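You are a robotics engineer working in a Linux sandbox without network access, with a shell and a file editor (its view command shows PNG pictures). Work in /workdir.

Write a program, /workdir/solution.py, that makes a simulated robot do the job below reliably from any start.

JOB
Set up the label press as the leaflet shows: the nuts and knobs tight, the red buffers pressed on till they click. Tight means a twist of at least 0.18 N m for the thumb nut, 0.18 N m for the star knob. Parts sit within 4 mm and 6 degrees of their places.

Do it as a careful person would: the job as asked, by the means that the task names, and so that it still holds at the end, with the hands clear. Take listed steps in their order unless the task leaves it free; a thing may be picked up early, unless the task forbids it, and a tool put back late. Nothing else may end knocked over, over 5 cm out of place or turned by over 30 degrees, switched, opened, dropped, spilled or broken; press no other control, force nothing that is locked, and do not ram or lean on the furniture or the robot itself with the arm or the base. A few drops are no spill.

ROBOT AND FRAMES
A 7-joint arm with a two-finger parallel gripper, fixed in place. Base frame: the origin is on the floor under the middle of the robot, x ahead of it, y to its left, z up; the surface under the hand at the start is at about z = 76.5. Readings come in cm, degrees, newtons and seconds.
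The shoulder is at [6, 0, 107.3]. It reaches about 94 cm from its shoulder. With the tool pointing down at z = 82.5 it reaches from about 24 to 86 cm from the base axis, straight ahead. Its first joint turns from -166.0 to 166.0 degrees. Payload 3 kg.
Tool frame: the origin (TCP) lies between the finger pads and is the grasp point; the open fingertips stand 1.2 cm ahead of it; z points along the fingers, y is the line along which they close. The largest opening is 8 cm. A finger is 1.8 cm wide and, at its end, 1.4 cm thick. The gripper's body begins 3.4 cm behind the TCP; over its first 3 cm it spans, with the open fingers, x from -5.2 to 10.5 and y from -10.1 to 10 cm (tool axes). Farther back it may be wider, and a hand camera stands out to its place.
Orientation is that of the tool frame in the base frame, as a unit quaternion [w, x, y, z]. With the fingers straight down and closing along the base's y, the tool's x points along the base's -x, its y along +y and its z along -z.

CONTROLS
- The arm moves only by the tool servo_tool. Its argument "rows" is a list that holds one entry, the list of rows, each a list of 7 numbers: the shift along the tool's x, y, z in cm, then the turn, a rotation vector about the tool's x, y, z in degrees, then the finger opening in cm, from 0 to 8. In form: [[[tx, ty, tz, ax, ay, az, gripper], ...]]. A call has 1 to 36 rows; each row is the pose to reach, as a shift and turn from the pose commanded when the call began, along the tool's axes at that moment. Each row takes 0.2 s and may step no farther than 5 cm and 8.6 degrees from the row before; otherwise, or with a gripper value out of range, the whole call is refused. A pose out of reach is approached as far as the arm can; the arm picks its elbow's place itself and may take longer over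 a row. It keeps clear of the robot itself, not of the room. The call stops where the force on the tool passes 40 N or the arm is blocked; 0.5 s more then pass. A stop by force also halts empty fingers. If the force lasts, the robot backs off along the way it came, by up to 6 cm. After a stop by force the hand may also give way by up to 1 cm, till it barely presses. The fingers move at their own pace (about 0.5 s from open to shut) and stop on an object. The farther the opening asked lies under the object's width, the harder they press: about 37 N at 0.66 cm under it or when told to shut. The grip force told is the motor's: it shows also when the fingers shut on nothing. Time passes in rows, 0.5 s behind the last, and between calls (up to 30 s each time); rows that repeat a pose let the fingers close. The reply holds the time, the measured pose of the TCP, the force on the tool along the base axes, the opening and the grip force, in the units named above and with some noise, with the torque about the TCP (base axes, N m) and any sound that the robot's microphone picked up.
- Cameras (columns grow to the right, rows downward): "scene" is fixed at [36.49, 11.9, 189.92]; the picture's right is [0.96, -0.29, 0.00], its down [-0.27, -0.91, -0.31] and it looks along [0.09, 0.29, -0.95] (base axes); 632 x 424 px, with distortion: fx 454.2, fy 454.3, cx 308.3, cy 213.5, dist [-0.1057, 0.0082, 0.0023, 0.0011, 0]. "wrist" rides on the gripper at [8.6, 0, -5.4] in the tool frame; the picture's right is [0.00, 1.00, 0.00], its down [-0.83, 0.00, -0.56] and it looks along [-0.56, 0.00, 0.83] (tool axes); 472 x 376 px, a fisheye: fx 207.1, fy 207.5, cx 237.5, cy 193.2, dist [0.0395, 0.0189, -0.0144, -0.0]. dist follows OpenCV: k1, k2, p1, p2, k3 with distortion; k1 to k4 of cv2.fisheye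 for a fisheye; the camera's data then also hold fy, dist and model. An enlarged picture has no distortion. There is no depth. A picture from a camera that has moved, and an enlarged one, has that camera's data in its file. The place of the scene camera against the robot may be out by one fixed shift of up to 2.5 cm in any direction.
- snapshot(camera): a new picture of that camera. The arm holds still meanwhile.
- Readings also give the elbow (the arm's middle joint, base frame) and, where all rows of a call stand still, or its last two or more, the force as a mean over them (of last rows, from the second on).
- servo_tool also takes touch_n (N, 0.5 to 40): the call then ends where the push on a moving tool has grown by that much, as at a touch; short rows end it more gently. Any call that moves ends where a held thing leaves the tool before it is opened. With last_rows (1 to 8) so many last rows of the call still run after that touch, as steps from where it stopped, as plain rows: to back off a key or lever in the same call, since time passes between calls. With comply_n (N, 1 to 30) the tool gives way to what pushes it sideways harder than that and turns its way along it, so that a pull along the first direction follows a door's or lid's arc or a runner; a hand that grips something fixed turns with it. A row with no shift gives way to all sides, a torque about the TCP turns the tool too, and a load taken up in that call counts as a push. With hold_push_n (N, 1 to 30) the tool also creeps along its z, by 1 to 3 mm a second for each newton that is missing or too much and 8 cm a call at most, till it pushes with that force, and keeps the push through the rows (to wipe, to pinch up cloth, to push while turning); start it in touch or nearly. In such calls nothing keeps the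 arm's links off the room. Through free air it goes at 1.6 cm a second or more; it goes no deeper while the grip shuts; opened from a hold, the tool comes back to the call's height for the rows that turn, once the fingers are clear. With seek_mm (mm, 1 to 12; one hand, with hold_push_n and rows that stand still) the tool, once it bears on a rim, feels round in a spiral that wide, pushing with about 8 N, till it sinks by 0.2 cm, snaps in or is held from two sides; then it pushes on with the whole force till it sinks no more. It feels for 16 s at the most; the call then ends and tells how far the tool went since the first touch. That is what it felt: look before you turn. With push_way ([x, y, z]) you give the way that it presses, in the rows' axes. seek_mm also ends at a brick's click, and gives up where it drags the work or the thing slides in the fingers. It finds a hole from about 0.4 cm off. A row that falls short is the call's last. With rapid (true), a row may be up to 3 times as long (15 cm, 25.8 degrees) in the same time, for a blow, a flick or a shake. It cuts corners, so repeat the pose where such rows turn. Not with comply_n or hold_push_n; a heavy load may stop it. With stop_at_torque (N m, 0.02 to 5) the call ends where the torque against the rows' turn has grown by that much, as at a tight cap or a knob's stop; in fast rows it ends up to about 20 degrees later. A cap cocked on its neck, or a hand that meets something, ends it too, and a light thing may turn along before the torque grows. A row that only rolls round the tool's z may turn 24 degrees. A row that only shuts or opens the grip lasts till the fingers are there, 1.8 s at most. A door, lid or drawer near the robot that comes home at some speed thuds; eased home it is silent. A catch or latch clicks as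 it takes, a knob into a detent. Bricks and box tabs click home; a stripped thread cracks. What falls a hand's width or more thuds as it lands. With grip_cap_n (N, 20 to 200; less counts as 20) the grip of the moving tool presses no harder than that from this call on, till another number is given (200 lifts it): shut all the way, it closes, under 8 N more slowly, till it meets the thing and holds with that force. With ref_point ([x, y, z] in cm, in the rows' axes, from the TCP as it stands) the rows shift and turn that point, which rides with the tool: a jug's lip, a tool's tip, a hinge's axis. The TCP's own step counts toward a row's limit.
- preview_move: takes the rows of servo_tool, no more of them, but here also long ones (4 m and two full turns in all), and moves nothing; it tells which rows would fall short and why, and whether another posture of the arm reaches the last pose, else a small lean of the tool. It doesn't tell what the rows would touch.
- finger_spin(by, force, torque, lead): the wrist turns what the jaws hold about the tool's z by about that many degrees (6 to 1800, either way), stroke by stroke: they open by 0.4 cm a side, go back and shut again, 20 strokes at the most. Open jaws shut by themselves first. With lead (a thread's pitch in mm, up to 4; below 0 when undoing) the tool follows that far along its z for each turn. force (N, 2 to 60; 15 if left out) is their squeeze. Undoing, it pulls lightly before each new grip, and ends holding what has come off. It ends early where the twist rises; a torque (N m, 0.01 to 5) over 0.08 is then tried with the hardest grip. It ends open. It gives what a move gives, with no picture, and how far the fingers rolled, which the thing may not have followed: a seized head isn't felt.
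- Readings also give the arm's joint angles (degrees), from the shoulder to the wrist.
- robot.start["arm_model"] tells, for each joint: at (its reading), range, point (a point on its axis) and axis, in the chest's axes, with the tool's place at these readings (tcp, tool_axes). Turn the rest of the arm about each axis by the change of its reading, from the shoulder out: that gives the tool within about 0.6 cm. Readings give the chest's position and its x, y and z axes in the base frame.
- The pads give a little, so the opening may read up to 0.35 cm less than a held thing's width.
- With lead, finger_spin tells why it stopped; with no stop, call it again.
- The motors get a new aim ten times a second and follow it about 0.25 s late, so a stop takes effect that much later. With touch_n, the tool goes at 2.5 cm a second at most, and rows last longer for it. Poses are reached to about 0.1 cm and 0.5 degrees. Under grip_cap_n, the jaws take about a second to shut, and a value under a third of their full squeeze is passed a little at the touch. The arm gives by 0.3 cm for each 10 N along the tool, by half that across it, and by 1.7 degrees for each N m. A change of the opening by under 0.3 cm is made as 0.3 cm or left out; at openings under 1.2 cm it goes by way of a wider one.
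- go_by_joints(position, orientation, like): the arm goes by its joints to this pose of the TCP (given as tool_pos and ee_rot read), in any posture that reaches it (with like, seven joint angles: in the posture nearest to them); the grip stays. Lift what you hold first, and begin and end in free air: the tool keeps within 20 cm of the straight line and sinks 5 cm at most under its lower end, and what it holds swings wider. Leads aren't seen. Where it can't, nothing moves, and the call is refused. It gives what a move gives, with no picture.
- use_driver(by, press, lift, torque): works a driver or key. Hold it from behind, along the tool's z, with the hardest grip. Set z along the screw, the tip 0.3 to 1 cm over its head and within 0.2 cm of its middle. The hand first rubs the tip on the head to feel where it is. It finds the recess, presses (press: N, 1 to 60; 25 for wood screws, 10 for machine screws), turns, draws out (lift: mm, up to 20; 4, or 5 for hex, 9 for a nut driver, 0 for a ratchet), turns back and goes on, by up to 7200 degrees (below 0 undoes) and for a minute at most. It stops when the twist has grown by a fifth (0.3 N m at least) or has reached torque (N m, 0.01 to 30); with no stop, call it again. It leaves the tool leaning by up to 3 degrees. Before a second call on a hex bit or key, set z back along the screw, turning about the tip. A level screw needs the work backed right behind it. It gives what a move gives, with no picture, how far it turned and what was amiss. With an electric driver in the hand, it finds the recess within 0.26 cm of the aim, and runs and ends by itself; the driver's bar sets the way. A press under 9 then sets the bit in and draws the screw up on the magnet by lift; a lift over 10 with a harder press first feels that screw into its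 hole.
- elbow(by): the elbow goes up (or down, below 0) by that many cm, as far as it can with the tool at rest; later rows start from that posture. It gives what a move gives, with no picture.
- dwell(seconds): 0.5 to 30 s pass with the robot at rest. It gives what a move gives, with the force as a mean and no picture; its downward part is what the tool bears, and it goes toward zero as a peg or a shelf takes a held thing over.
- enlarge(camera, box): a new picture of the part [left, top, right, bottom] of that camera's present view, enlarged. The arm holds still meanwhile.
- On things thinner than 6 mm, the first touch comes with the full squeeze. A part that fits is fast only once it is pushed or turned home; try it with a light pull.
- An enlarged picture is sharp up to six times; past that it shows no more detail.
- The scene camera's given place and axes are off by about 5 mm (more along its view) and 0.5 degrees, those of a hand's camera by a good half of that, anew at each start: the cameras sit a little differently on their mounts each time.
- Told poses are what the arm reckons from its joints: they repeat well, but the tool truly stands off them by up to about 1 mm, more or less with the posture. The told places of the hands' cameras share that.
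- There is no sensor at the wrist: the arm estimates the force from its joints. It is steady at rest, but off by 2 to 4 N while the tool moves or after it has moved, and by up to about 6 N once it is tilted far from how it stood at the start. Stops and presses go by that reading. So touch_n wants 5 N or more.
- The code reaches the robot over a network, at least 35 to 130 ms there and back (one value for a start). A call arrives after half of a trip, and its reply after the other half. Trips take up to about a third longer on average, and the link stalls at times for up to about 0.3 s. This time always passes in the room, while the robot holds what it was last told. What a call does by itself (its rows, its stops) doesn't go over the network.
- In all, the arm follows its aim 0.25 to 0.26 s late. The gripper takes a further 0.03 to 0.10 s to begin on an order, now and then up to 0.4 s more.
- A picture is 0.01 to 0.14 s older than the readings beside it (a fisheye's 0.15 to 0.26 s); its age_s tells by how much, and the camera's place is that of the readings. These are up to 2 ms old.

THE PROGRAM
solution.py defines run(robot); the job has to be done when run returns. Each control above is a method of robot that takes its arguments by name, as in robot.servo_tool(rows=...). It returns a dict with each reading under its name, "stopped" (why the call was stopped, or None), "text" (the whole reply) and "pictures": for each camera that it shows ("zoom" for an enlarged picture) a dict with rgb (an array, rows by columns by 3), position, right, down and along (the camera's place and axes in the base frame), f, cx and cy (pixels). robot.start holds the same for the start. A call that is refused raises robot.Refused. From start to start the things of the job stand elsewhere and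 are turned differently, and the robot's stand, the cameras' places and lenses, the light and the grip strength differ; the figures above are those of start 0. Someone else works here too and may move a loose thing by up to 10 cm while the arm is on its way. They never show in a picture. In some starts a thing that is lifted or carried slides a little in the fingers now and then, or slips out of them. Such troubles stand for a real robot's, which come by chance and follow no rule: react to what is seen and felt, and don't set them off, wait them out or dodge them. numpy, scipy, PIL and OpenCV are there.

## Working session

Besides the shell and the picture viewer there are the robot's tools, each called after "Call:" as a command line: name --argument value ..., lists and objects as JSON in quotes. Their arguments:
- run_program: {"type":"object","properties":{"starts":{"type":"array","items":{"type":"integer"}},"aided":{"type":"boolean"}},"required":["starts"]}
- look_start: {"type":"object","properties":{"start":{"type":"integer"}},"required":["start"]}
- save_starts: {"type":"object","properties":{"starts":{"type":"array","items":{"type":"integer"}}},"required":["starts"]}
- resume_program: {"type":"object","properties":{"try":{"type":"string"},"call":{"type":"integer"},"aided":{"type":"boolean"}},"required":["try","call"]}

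Start 0 reads:
time: 0.0
tool_pos: [33.46, 43.84, 110.91]
ee_rot: [0.0, -0.001, 1.0, 0.0]
force: [0.0, 0.0, 0.0]
torque: [0.0, 0.0, 0.0]
width: 8.02
grip_force: 0.0
joint angles: [57.6, -6.7, 0.3, 120.6, 0.0, 66.1, 57.8]
elbow: [8.39, 3.8, 139.59]
chest position: [-0.0, -0.01, 107.3]
chest axes: [[1.0, 0.0, 0.0], [0.0, 1.0, 0.0], [0.0, 0.0, 1.0]]
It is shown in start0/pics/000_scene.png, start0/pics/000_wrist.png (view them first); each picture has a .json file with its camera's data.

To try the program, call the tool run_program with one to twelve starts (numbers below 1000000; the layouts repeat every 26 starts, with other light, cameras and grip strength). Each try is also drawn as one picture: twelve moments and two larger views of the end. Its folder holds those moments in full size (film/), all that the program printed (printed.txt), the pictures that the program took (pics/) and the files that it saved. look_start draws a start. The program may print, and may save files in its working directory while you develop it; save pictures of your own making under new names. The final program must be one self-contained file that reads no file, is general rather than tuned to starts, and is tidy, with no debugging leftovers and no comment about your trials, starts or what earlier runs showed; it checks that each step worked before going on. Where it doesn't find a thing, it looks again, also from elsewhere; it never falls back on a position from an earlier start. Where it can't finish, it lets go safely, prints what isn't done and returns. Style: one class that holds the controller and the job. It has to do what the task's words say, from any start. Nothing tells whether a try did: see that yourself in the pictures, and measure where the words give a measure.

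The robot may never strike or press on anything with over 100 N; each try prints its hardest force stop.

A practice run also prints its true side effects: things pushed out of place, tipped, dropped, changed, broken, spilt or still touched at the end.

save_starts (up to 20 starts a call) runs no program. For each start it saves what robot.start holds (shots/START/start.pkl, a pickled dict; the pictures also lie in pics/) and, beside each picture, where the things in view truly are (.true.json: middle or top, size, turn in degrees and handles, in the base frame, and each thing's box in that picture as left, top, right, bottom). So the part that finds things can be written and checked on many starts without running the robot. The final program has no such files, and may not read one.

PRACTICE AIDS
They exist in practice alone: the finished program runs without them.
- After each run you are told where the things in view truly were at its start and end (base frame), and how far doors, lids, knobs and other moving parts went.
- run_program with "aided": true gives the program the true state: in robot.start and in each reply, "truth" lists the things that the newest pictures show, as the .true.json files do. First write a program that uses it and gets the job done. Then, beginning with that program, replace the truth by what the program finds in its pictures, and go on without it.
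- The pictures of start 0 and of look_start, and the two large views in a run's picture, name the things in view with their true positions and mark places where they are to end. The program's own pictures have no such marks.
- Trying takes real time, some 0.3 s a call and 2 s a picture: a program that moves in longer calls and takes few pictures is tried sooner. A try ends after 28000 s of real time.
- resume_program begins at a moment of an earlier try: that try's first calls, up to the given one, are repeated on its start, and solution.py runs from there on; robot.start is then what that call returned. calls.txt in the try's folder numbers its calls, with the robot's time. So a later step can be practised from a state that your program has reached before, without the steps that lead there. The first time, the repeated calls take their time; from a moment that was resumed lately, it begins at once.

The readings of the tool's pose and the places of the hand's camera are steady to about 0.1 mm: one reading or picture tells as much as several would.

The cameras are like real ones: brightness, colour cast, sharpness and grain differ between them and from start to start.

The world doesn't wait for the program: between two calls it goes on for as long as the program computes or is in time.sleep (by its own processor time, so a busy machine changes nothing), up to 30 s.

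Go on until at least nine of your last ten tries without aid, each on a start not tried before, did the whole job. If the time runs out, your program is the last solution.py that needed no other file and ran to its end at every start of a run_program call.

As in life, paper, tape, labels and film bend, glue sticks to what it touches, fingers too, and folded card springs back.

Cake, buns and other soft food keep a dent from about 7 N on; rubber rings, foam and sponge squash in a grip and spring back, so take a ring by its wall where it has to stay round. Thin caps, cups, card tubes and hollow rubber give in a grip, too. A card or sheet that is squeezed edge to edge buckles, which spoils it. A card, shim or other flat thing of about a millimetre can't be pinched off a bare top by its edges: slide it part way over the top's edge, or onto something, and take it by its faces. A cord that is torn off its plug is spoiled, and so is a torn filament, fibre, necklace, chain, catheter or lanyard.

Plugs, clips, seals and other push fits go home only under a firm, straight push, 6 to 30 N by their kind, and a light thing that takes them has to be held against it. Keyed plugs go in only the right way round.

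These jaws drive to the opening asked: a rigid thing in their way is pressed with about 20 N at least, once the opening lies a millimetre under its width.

```bash
cd /workdir && ls -laR . | head -50 && cat start0/pics/*.json
```

```text
.:
total 16
drwxr-xr-x  4 agent agent 4096 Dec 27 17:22 .
drwxr-xr-x 22 root  root  4096 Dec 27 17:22 ..
drwxr-xr-x  2 agent agent 4096 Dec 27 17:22 pics
drwxr-xr-x  3 agent agent 4096 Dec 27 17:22 start0

./pics:
total 8
drwxr-xr-x 2 agent agent 4096 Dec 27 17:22 .
drwxr-xr-x 4 agent agent 4096 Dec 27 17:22 ..

./start0:
total 12
drwxr-xr-x 3 agent agent 4096 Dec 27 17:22 .
drwxr-xr-x 4 agent agent 4096 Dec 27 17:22 ..
drwxr-xr-x 2 agent agent 4096 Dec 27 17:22 pics

./start0/pics:
total 664
drwxr-xr-x 2 agent agent   4096 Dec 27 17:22 .
drwxr-xr-x 3 agent agent   4096 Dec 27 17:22 ..
-rw-r--r-- 1 agent agent    273 Jan  1  1970 000_scene.json
-rw-r--r-- 1 agent agent 373728 Jan  1  1970 000_scene.png
-rw-r--r-- 1 agent agent    266 Jan  1  1970 000_wrist.json
-rw-r--r-- 1 agent agent 284484 Jan  1  1970 000_wrist.png
{"position": [36.49, 11.9, 189.92], "right": [0.9582, -0.2861, 0.0], "down": [-0.2723, -0.9121, -0.3064], "along": [0.0876, 0.2935, -0.9519], "f": 454.2, "cx": 308.3, "cy": 213.5, "fy": 454.3, "dist": [-0.1057, 0.0082, 0.0023, 0.0011, 0], "model": "radial", "age_s": 0.122}{"position": [24.78, 43.93, 116.29], "right": [-0.001, 1.0, 0.0001], "down": [0.8269, 0.0008, 0.5623], "along": [0.5623, 0.0007, -0.8269], "f": 207.1, "cx": 237.5, "cy": 193.2, "fy": 207.5, "dist": [0.0395, 0.0189, -0.0144, -0.0], "model": "fisheye", "age_s": 0.238}
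```

View /workdir/start0/pics/000_scene.png

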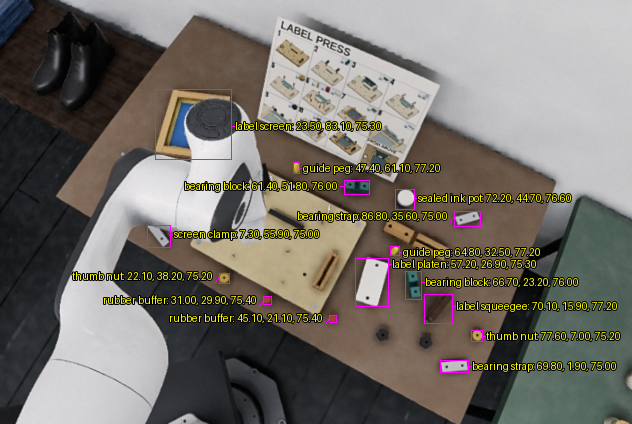

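View /workdir/start0/pics/000_wrist.png

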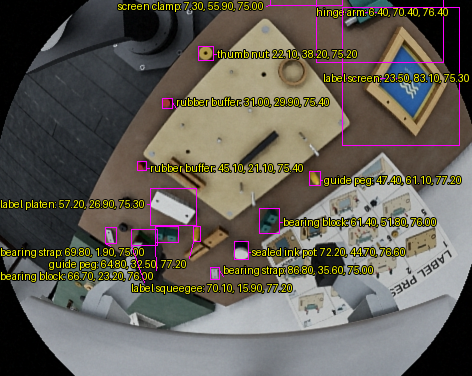

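Call:
save_starts --starts '[0,1,2,3,4,5,6,7,8,9,10,11,12]'

```text
shots/0: start.pkl, pics/000_scene.true.json, pics/000_wrist.true.json
shots/1: start.pkl, pics/000_scene.true.json, pics/000_wrist.true.json
shots/2: start.pkl, pics/000_scene.true.json, pics/000_wrist.true.json
shots/3: start.pkl, pics/000_scene.true.json, pics/000_wrist.true.json
shots/4: start.pkl, pics/000_scene.true.json, pics/000_wrist.true.json
shots/5: start.pkl, pics/000_scene.true.json, pics/000_wrist.true.json
shots/6: start.pkl, pics/000_scene.true.json, pics/000_wrist.true.json
shots/7: start.pkl, pics/000_scene.true.json, pics/000_wrist.true.json
shots/8: start.pkl, pics/000_scene.true.json, pics/000_wrist.true.json
shots/9: start.pkl, pics/000_scene.true.json, pics/000_wrist.true.json
shots/10: start.pkl, pics/000_scene.true.json, pics/000_wrist.true.json
shots/11: start.pkl, pics/000_scene.true.json, pics/000_wrist.true.json
shots/12: start.pkl, pics/000_scene.true.json, pics/000_wrist.true.json
```

```bash
cd /workdir && nproc && free -g && python3 -c "import cv2, numpy, scipy; print(cv2.__version__, numpy.__version__, scipy.__version__)"; pip list 2>/dev/null | head -50
```

```text
2
               total        used        free      shared  buff/cache   available
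Mem:               3           0           3           0           0           3
Swap:              0           0           0
4.12.0 2.3.5 1.16.1
```

```bash
cd /workdir && ls -R shots/0 && cat shots/0/pics/000_scene.true.json && echo && cat shots/0/pics/000_wrist.true.json && python3 -c "
import pickle
d=pickle.load(open('shots/0/start.pkl','rb'))
for k,v in d.items():
    if k=='pictures':
        for kk,vv in v.items(): print(kk,{a:(b.shape if a=='rgb' else b) for a,b in vv.items()})
    else: print(k,v)
"
```

```text
shots/0:
pics
start.pkl

shots/0/pics:
000_scene.json
000_scene.png
000_scene.true.json
000_wrist.json
000_wrist.png
000_wrist.true.json
{"time_s": 0.0, "things": [{"name": "bearing block", "centre": [61.4, 51.8, 76.0], "size": [2.2, 6.2, 3.0], "yaw": 68.0, "tilt": 0, "foot_top_z": [74.5, 77.5], "box": [344, 180, 369, 194]}, {"name": "bearing strap", "centre": [69.8, 1.9, 75.0], "size": [2.2, 6.2, 1.0], "yaw": -103.0, "tilt": 0, "foot_top_z": [74.5, 75.5], "box": [440, 360, 468, 372]}, {"name": "guide peg", "centre": [64.8, 32.5, 77.2], "size": [1.5, 1.5, 5.4], "yaw": -33.0, "tilt": 0, "foot_top_z": [74.5, 79.9], "box": [390, 246, 399, 255]}, {"name": "bearing block", "centre": [66.7, 23.2, 76.0], "size": [2.2, 6.2, 3.0], "yaw": -10.0, "tilt": 0, "foot_top_z": [74.5, 77.5], "box": [405, 271, 421, 299]}, {"name": "bearing strap", "centre": [86.8, 35.6, 75.0], "size": [2.2, 6.2, 1.0], "yaw": 89.0, "tilt": 0, "foot_top_z": [74.5, 75.5], "box": [454, 211, 480, 226]}, {"name": "guide peg", "centre": [47.4, 61.1, 77.2], "size": [1.5, 1.5, 5.4], "yaw": -95.0, "tilt": 0, "foot_top_z": [74.5, 79.9], "box": [293, 162, 299, 173]}, {"name": "hinge arm", "centre": [6.4, 70.4, 76.4], "size": [20.0, 7.7, 3.8], "yaw": -52.0, "tilt": 0, "foot_top_z": [74.5, 78.3]}, {"name":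 "label platen", "centre": [57.2, 26.9, 75.3], "size": [11.0, 5.6, 1.6], "yaw": 56.0, "tilt": 0, "foot_top_z": [74.5, 76.1], "box": [355, 258, 388, 306]}, {"name": "label screen", "centre": [23.5, 83.1, 75.3], "size": [20.0, 17.2, 1.6], "yaw": -115.0, "tilt": 0, "foot_top_z": [74.5, 76.1], "box": [155, 89, 231, 159]}, {"name": "screen clamp", "centre": [7.3, 55.9, 75.0], "size": [11.0, 2.0, 1.0], "yaw": -66.0, "tilt": 0, "foot_top_z": [74.5, 75.5], "box": [147, 225, 170, 247]}, {"name": "label squeegee", "centre": [70.1, 15.9, 77.2], "size": [8.0, 1.8, 5.5], "yaw": -149.0, "tilt": 0, "foot_top_z": [74.5, 80.0], "box": [424, 294, 452, 323]}, {"name": "sealed ink pot", "centre": [72.2, 44.7, 76.6], "size": [4.2, 4.2, 4.2], "yaw": 18.0, "tilt": 0, "foot_top_z": [74.5, 78.7], "box": [395, 189, 414, 209]}, {"name": "thumb nut", "centre": [22.1, 38.2, 75.2], "size": [2.6, 2.6, 1.5], "yaw": 50.0, "tilt": 0, "foot_top_z": [74.5, 76.0], "box": [219, 273, 229, 283]}, {"name": "rubber buffer", "centre": [31.0, 29.9, 75.4], "size": [1.6, 1.6, 1.8], "yaw": 84.0, "tilt": 0, "foot_top_z": [74.5, 76.3], "box": [263, 296, 271, 304]}, {"name": "thumb nut", "centre": [77.6, 7.0, 75.2], "size": [2.6, 2.6, 1.5], "yaw": -170.0, "tilt": 0, "foot_top_z": [74.5, 76.0], "box": [471, 330, 482, 341]}, {"name": "rubber buffer", "centre": [45.1, 21.1, 75.4], "size": [1.6, 1.6, 1.8], "yaw": 155.0, "tilt": 0, "foot_top_z": [74.5, 76.3], "box": [329, 315, 336, 322]}]}
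{"time_s": 0.0, "things": [{"name": "bearing block", "centre": [61.4, 51.8, 76.0], "size": [2.2, 6.2, 3.0], "yaw": 68.0, "tilt": 0, "foot_top_z": [74.5, 77.5], "box": [259, 208, 279, 233]}, {"name": "bearing strap", "centre": [69.8, 1.9, 75.0], "size": [2.2, 6.2, 1.0], "yaw": -103.0, "tilt": 0, "foot_top_z": [74.5, 75.5], "box": [105, 227, 116, 243]}, {"name": "guide peg", "centre": [64.8, 32.5, 77.2], "size": [1.5, 1.5, 5.4], "yaw": -33.0, "tilt": 0, "foot_top_z": [74.5, 79.9], "box": [193, 226, 200, 241]}, {"name": "bearing block", "centre": [66.7, 23.2, 76.0], "size": [2.2, 6.2, 3.0], "yaw": -10.0, "tilt": 0, "foot_top_z": [74.5, 77.5], "box": [155, 226, 178, 242]}, {"name": "bearing strap", "centre": [86.8, 35.6, 75.0], "size": [2.2, 6.2, 1.0], "yaw": 89.0, "tilt": 0, "foot_top_z": [74.5, 75.5], "box": [210, 267, 219, 279]}, {"name": "guide peg", "centre": [47.4, 61.1, 77.2], "size": [1.5, 1.5, 5.4], "yaw": -95.0, "tilt": 0, "foot_top_z": [74.5, 79.9], "box": [309, 171, 320, 185]}, {"name": "hinge arm", "centre": [6.4, 70.4, 76.4], "size": [20.0, 7.7, 3.8], "yaw": -52.0, "tilt": 0, "foot_top_z": [74.5, 78.3], "box": [316, -46, 443, 62]}, {"name": "label platen", "centre": [57.2, 26.9, 75.3], "size": [11.0, 5.6, 1.6], "yaw": 56.0, "tilt": 0, "foot_top_z": [74.5, 76.1], "box": [150, 188, 196, 225]}, {"name": "label screen", "centre": [23.5, 83.1, 75.3], "size": [20.0, 17.2, 1.6], "yaw": -115.0, "tilt": 0, "foot_top_z": [74.5, 76.1], "box": [342, 7, 459, 145]}, {"name": "screen clamp", "centre": [7.3, 55.9, 75.0], "size": [11.0, 2.0, 1.0], "yaw": -66.0, "tilt": 0, "foot_top_z": [74.5, 75.5], "box": [270, -38, 342, 5]}, {"name": "label squeegee", "centre": [70.1, 15.9, 77.2], "size": [8.0, 1.8, 5.5], "yaw": -149.0, "tilt": 0, "foot_top_z": [74.5, 80.0], "box": [131, 229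, 157, 245]}, {"name": "sealed ink pot", "centre": [72.2, 44.7, 76.6], "size": [4.2, 4.2, 4.2], "yaw": 18.0, "tilt": 0, "foot_top_z": [74.5, 78.7], "box": [234, 241, 248, 259]}, {"name": "thumb nut", "centre": [22.1, 38.2, 75.2], "size": [2.6, 2.6, 1.5], "yaw": 50.0, "tilt": 0, "foot_top_z": [74.5, 76.0], "box": [198, 46, 213, 60]}, {"name": "rubber buffer", "centre": [31.0, 29.9, 75.4], "size": [1.6, 1.6, 1.8], "yaw": 84.0, "tilt": 0, "foot_top_z": [74.5, 76.3], "box": [162, 98, 172, 108]}, {"name": "thumb nut", "centre": [77.6, 7.0, 75.2], "size": [2.6, 2.6, 1.5], "yaw": -170.0, "tilt": 0, "foot_top_z": [74.5, 76.0]}, {"name": "rubber buffer", "centre": [45.1, 21.1, 75.4], "size": [1.6, 1.6, 1.8], "yaw": 155.0, "tilt": 0, "foot_top_z": [74.5, 76.3], "box": [137, 161, 146, 170]}]}stopped None
text time: 0.0
tool_pos: [33.46, 43.84, 110.91]
ee_rot: [0.0, -0.001, 1.0, 0.0]
force: [0.0, 0.0, 0.0]
torque: [0.0, 0.0, 0.0]
width: 8.02
grip_force: 0.0
joint angles: [57.6, -6.7, 0.3, 120.6, 0.0, 66.1, 57.8]
elbow: [8.39, 3.8, 139.59]
chest position: [-0.0, -0.01, 107.3]
chest axes: [[1.0, 0.0, 0.0], [0.0, 1.0, 0.0], [0.0, 0.0, 1.0]]
time 0.0
tool_pos [33.46, 43.84, 110.91]
ee_rot [0.0, -0.001, 1.0, 0.0]
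force [0.0, 0.0, 0.0]
torque [0.0, 0.0, 0.0]
width 8.02
grip_force 0.0
joint angles [57.6, -6.7, 0.3, 120.6, 0.0, 66.1, 57.8]
elbow [8.39, 3.8, 139.59]
chest position [-0.0, -0.01, 107.3]
chest axes [[1.0, 0.0, 0.0], [0.0, 1.0, 0.0], [0.0, 0.0, 1.0]]
scene {'position': array([ 36.49,  11.9 , 189.92]), 'right': array([ 0.9582, -0.2861,  0.    ]), 'down': array([-0.2723, -0.9121, -0.3064]), 'along': array([ 0.0876,  0.2935, -0.9519]), 'f': 454.2, 'cx': 308.3, 'cy': 213.5, 'fy': 454.3, 'dist': array([-0.1057,  0.0082,  0.0023,  0.0011,  0.    ]), 'model': 'radial', 'age_s': 0.122, 'rgb': (424, 632, 3)}
wrist {'position': array([ 24.78,  43.93, 116.29]), 'right': array([-1.e-03,  1.e+00,  1.e-04]), 'down': array([8.269e-01, 8.000e-04, 5.623e-01]), 'along': array([ 5.623e-01,  7.000e-04, -8.269e-01]), 'f': 207.1, 'cx': 237.5, 'cy': 193.2, 'fy': 207.5, 'dist': array([ 0.0395,  0.0189, -0.0144, -0.    ]), 'model': 'fisheye', 'age_s': 0.238, 'rgb': (376, 472, 3)}
arm_model {'at': [57.62, -6.7, 0.3, 120.61, 0.04, 66.09, 57.8], 'range': [[-164.0, 164.0], [-99.0, 99.0], [-164.0, 164.0], [6.0, 174.0], [-164.0, 164.0], [-33.0, 179.0], [-209.0, 119.0]], 'point': [[6.0, 0.0, 0.0], [6.0, 0.0, 0.0], [4.02, -3.11, 31.38], [8.38, 3.83, 32.35], [28.8, 36.4, 24.33], [28.8, 36.4, 24.33], [33.48, 43.86, 13.63]], 'axis': [[0.0, 0.0, 1.0], [-0.8445, 0.5356, 0.0], [-0.0625, -0.0986, 0.9932], [-0.8473, 0.5312, -0.0006], [0.4858, 0.7744, -0.4053], [-0.8471, 0.5314, 0.0], [0.0, 0.0001, -1.0]], 'slides': [False, False, False, False, False, False, False], 'tcp': [33.48, 43.86, 3.63], 'tool_axes': [[-1.0, -0.0017, 0.0], [-0.0017, 1.0, 0.0001], [0.0, 0.0001, -1.0]]}
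```

```bash
cd /workdir && cat > solution.py <<'EOF'
import numpy as np
def run(robot):
    r = robot.enlarge(camera="scene", box=[255,10,445,185])
    print(r['text'])
    print({k:(v.shape if k=='rgb' else v) for k,v in r['pictures']['zoom'].items()})
    for box in ([260,15,365,85],[340,35,445,105],[255,60,360,130],[330,85,435,155],[300,110,405,180]):
        robot.enlarge(camera="scene", box=box)
    for box in ([340,170,490,270],[350,240,500,340],[360,290,510,390],[190,170,390,320]):
        robot.enlarge(camera="scene", box=box)
    for box in ([140,20,360,220],[300,140,472,320],[310,0,472,150]):
        r=robot.enlarge(camera="wrist", box=box)
        print({k:(v.shape if k=='rgb' else v) for k,v in r['pictures']['zoom'].items()})
EOF
```

```text
(no output)
```

Call:
run_program --starts '[0]' --aided true

```text
start 0: the program ran to its end; ended at 2 s after 13 calls; force stops 0; side effects: none; picture: runs/002_start0/film.png
truly, at the start (base frame, cm): bearing block middle [61.4, 51.8, 76.0], turned 68.0 degrees; bearing strap middle [69.8, 1.9, 75.0], turned -103.0 degrees; guide peg middle [64.8, 32.5, 77.2], turned -33.0 degrees; bearing block middle [66.7, 23.2, 76.0], turned -10.0 degrees; bearing strap middle [86.8, 35.6, 75.0], turned 89.0 degrees; guide peg middle [47.4, 61.1, 77.2], turned -95.0 degrees; hinge arm middle [6.4, 70.4, 76.4], turned -52.0 degrees; label platen middle [57.2, 26.9, 75.3], turned 56.0 degrees; label screen middle [23.5, 83.1, 75.3], turned -115.0 degrees; screen clamp middle [7.3, 55.9, 75.0], turned -66.0 degrees; label squeegee middle [70.1, 15.9, 77.2], turned -149.0 degrees; sealed ink pot middle [72.2, 44.7, 76.6], turned 18.0 degrees; thumb nut middle [22.1, 38.2, 75.2], turned 50.0 degrees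; rubber buffer middle [31.0, 29.9, 75.4], turned 84.0 degrees; thumb nut middle [77.6, 7.0, 75.2], turned -170.0 degrees; rubber buffer middle [45.1, 21.1, 75.4], turned 155.0 degrees
truly, at the end (base frame, cm): bearing block middle [61.4, 51.8, 76.0], turned 68.0 degrees; bearing strap middle [69.8, 1.9, 75.0], turned -103.0 degrees; guide peg middle [64.8, 32.5, 77.2], turned -33.0 degrees; bearing block middle [66.7, 23.2, 76.0], turned -10.0 degrees; bearing strap middle [86.8, 35.6, 75.0], turned 89.0 degrees; guide peg middle [47.4, 61.1, 77.2], turned -95.0 degrees; hinge arm middle [6.4, 70.4, 76.4], turned -52.0 degrees; label platen middle [57.2, 26.9, 75.3], turned 56.0 degrees; label screen middle [23.5, 83.1, 75.3], turned -115.0 degrees; screen clamp middle [7.3, 55.9, 75.0], turned -66.0 degrees; label squeegee middle [70.1, 15.9, 77.2], turned -149.0 degrees; sealed ink pot middle [72.2, 44.7, 76.6], turned 18.0 degrees; thumb nut middle [22.1, 38.2, 75.2], turned 50.0 degrees; rubber buffer middle [31.0, 29.9, 75.4], turned 84.0 degrees; thumb nut middle [77.6, 7.0, 75.2], turned -170.0 degrees; rubber buffer middle [45.1, 21.1, 75.4], turned 155.0 degrees
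2.31 times; it has an f, cx and cy of its own
{'position': array([ 36.49,  11.9 , 189.92]), 'right': array([ 0.9582, -0.2861,  0.    ]), 'down': array([-0.2723, -0.9121, -0.3064]), 'along': array([ 0.0876,  0.2935, -0.9519]), 'f': 1049.7, 'cx': 216.0, 'cy': 487.2, 'age_s': 0.122, 'rgb': (421, 632, 3)}
{'position': array([ 24.78,  43.93, 116.28]), 'right': array([-1.e-03,  1.e+00,  1.e-04]), 'down': array([8.269e-01, 8.000e-04, 5.623e-01]), 'along': array([ 5.623e-01,  6.000e-04, -8.269e-01]), 'f': 311.8, 'cx': 202.3, 'cy': 403.5, 'age_s': 0.241, 'rgb': (472, 472, 3)}
{'position': array([ 24.78,  43.93, 116.29]), 'right': array([-1.e-03,  1.e+00,  1.e-04]), 'down': array([8.269e-01, 8.000e-04, 5.623e-01]), 'along': array([ 5.623e-01,  7.000e-04, -8.269e-01]), 'f': 182.6, 'cx': 80.1, 'cy': 80.1, 'age_s': 0.224, 'rgb': (472, 472, 3)}
{'position': array([ 24.78,  43.93, 116.29]), 'right': array([-1.e-03,  1.e+00,  1.e-04]), 'down': array([8.269e-01, 8.000e-04, 5.624e-01]), 'along': array([ 5.624e-01,  7.000e-04, -8.269e-01]), 'f': 245.1, 'cx': -53.7, 'cy': 525.4, 'age_s': 0.216, 'rgb': (472, 472, 3)}
```

```bash
cd /workdir && ls -R runs/002_start0 && cat runs/002_start0/calls.txt
```

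```text
runs/002_start0:
calls.txt
film
film.png
pics
printed.txt
solution.py

runs/002_start0/film:
00_0s.png
01_0s.png
02_0s.png
03_0s.png
04_0s.png
05_0s.png
06_2s.png
07_2s.png
08_2s.png
09_2s.png
10_2s.png
11_2s.png

runs/002_start0/pics:
000_scene.json
000_scene.png
000_wrist.json
000_wrist.png
001_zoom.json
001_zoom.png
002_zoom.json
002_zoom.png
003_zoom.json
003_zoom.png
004_zoom.json
004_zoom.png
005_zoom.json
005_zoom.png
006_zoom.json
006_zoom.png
007_zoom.json
007_zoom.png
008_zoom.json
008_zoom.png
009_zoom.json
009_zoom.png
010_zoom.json
010_zoom.png
011_zoom.json
011_zoom.png
012_zoom.json
012_zoom.png
013_zoom.json
013_zoom.png
1 0.1 s enlarge
2 0.3 s enlarge
3 0.4 s enlarge
4 0.6 s enlarge
5 0.7 s enlarge
6 0.9 s enlarge
7 1.0 s enlarge
8 1.2 s enlarge
9 1.3 s enlarge
10 1.5 s enlarge
11 1.6 s enlarge
12 1.8 s enlarge
13 1.9 s enlarge
```

View /workdir/runs/002_start0/film.png

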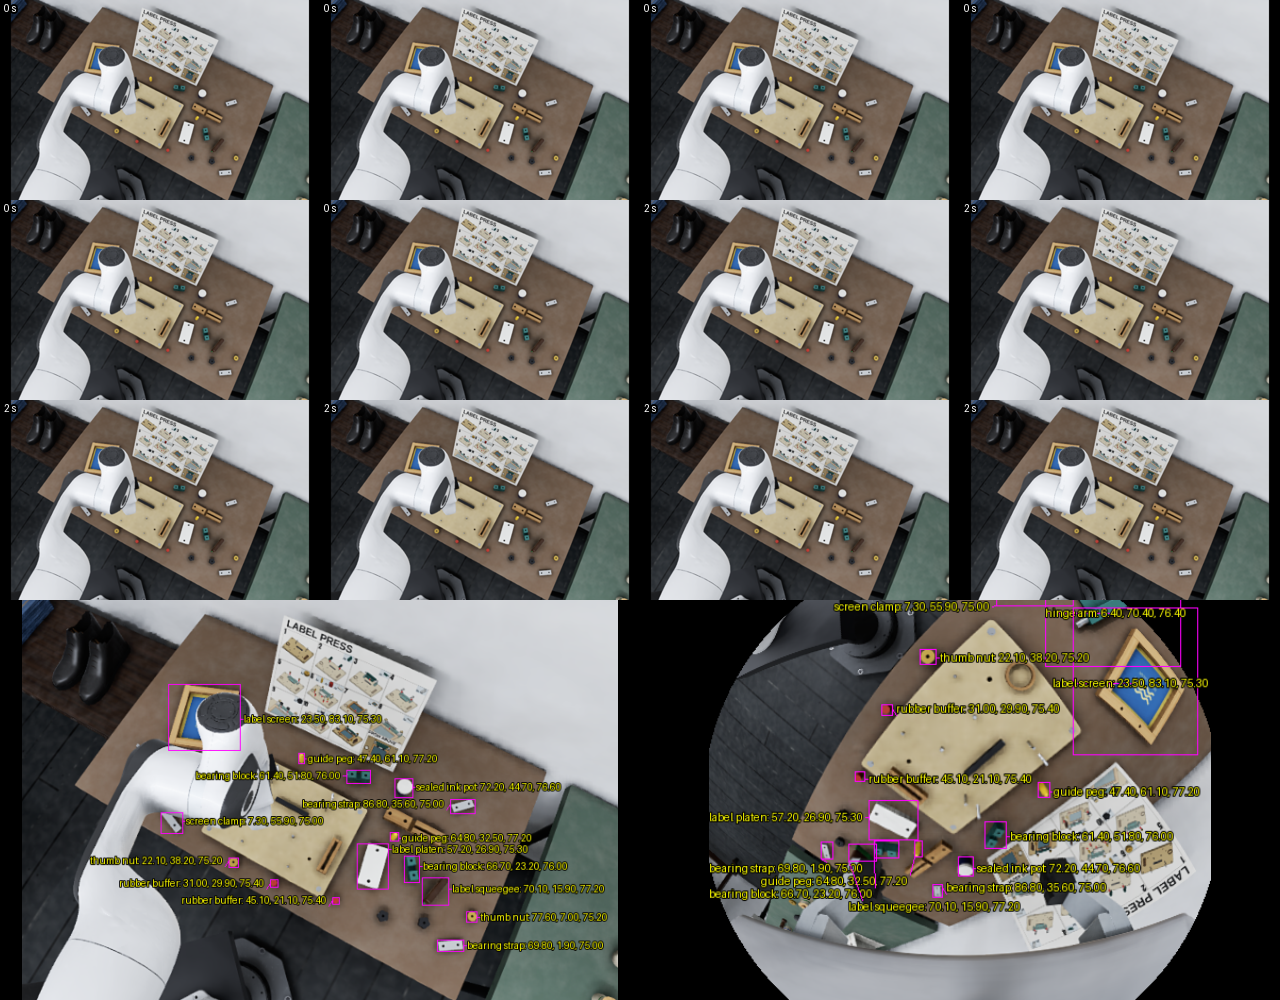

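View /workdir/runs/002_start0/pics/001_zoom.png

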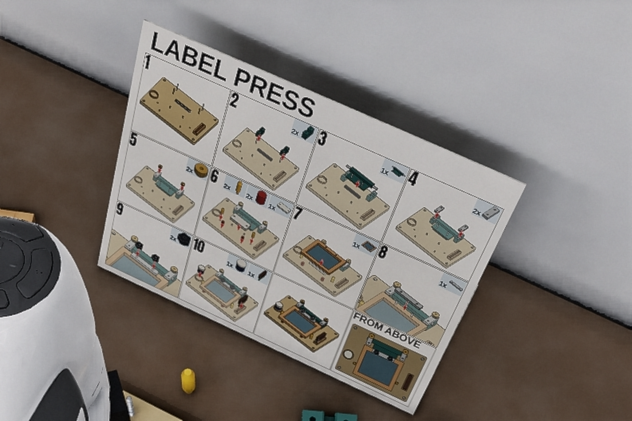

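View /workdir/runs/002_start0/pics/002_zoom.png

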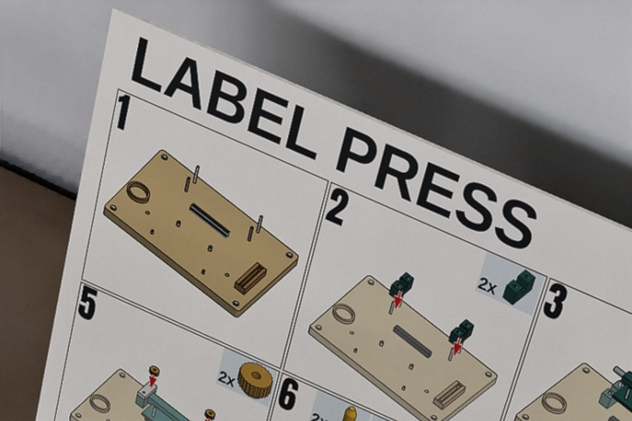

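View /workdir/runs/002_start0/pics/003_zoom.png

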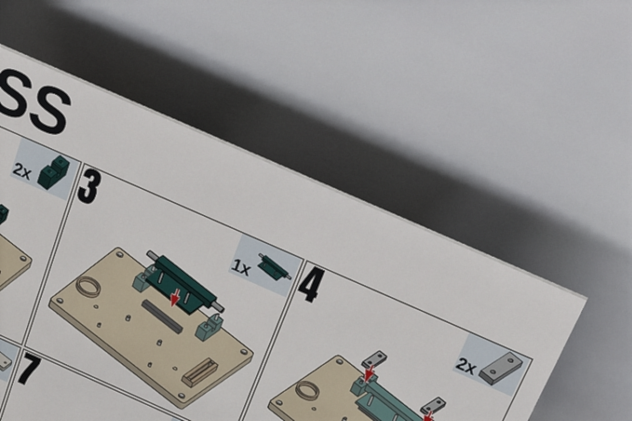

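View /workdir/runs/002_start0/pics/011_zoom.png

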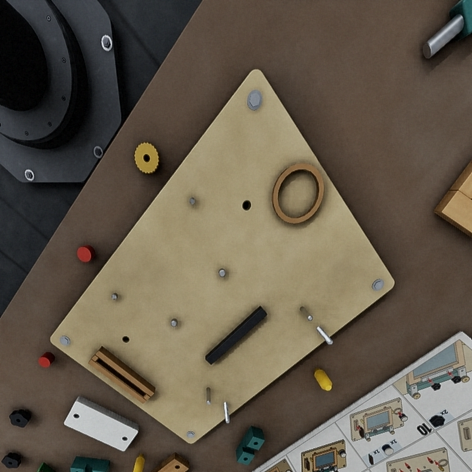

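View /workdir/runs/002_start0/pics/004_zoom.png

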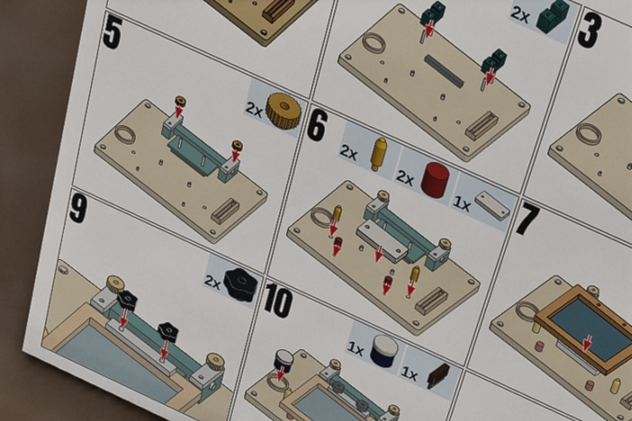

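View /workdir/runs/002_start0/pics/005_zoom.png

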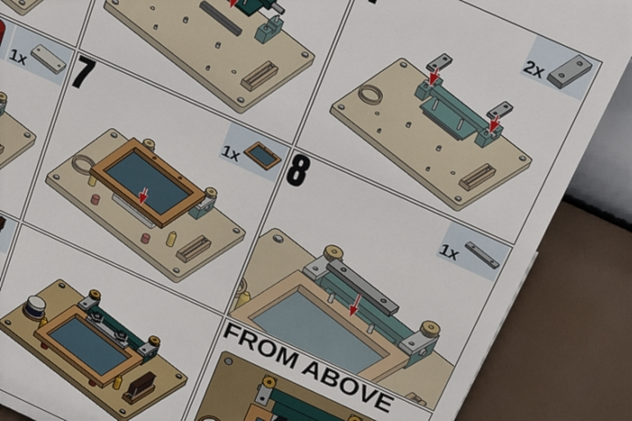

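View /workdir/runs/002_start0/pics/006_zoom.png

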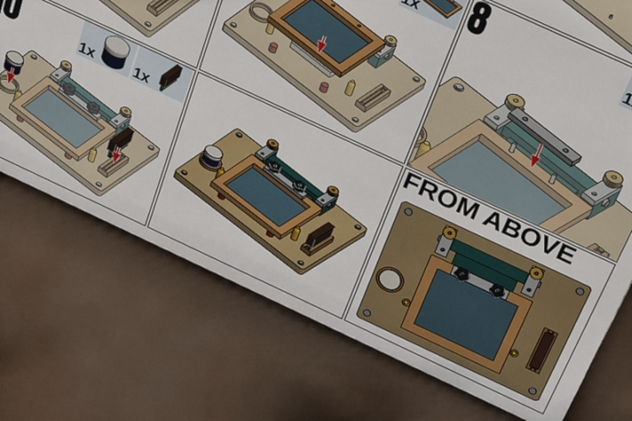

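View /workdir/runs/002_start0/pics/007_zoom.png

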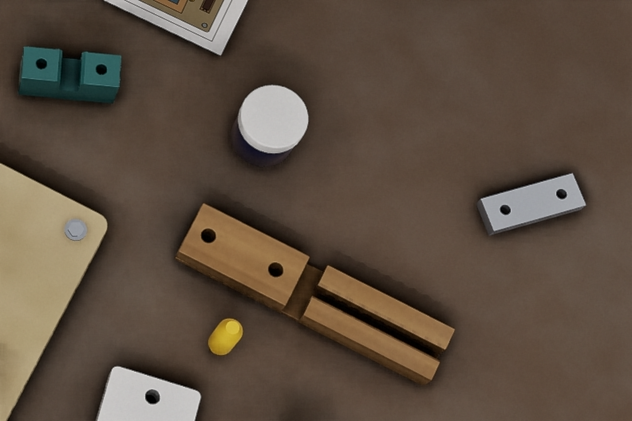

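View /workdir/runs/002_start0/pics/008_zoom.png

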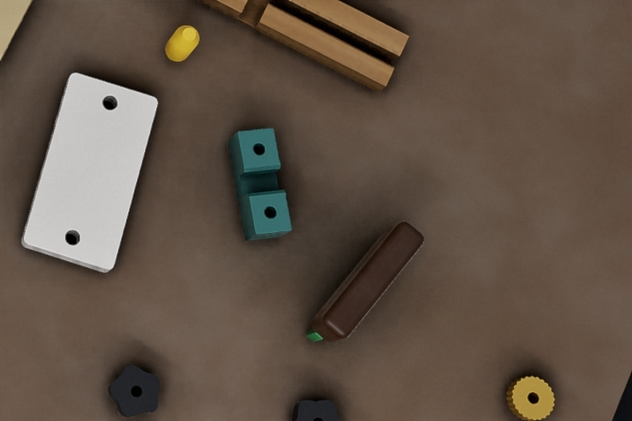

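Call:
save_starts --starts '[13,14,15]'

```text
shots/13: start.pkl, pics/000_scene.true.json, pics/000_wrist.true.json
shots/14: start.pkl, pics/000_scene.true.json, pics/000_wrist.true.json
shots/15: start.pkl, pics/000_scene.true.json, pics/000_wrist.true.json
```

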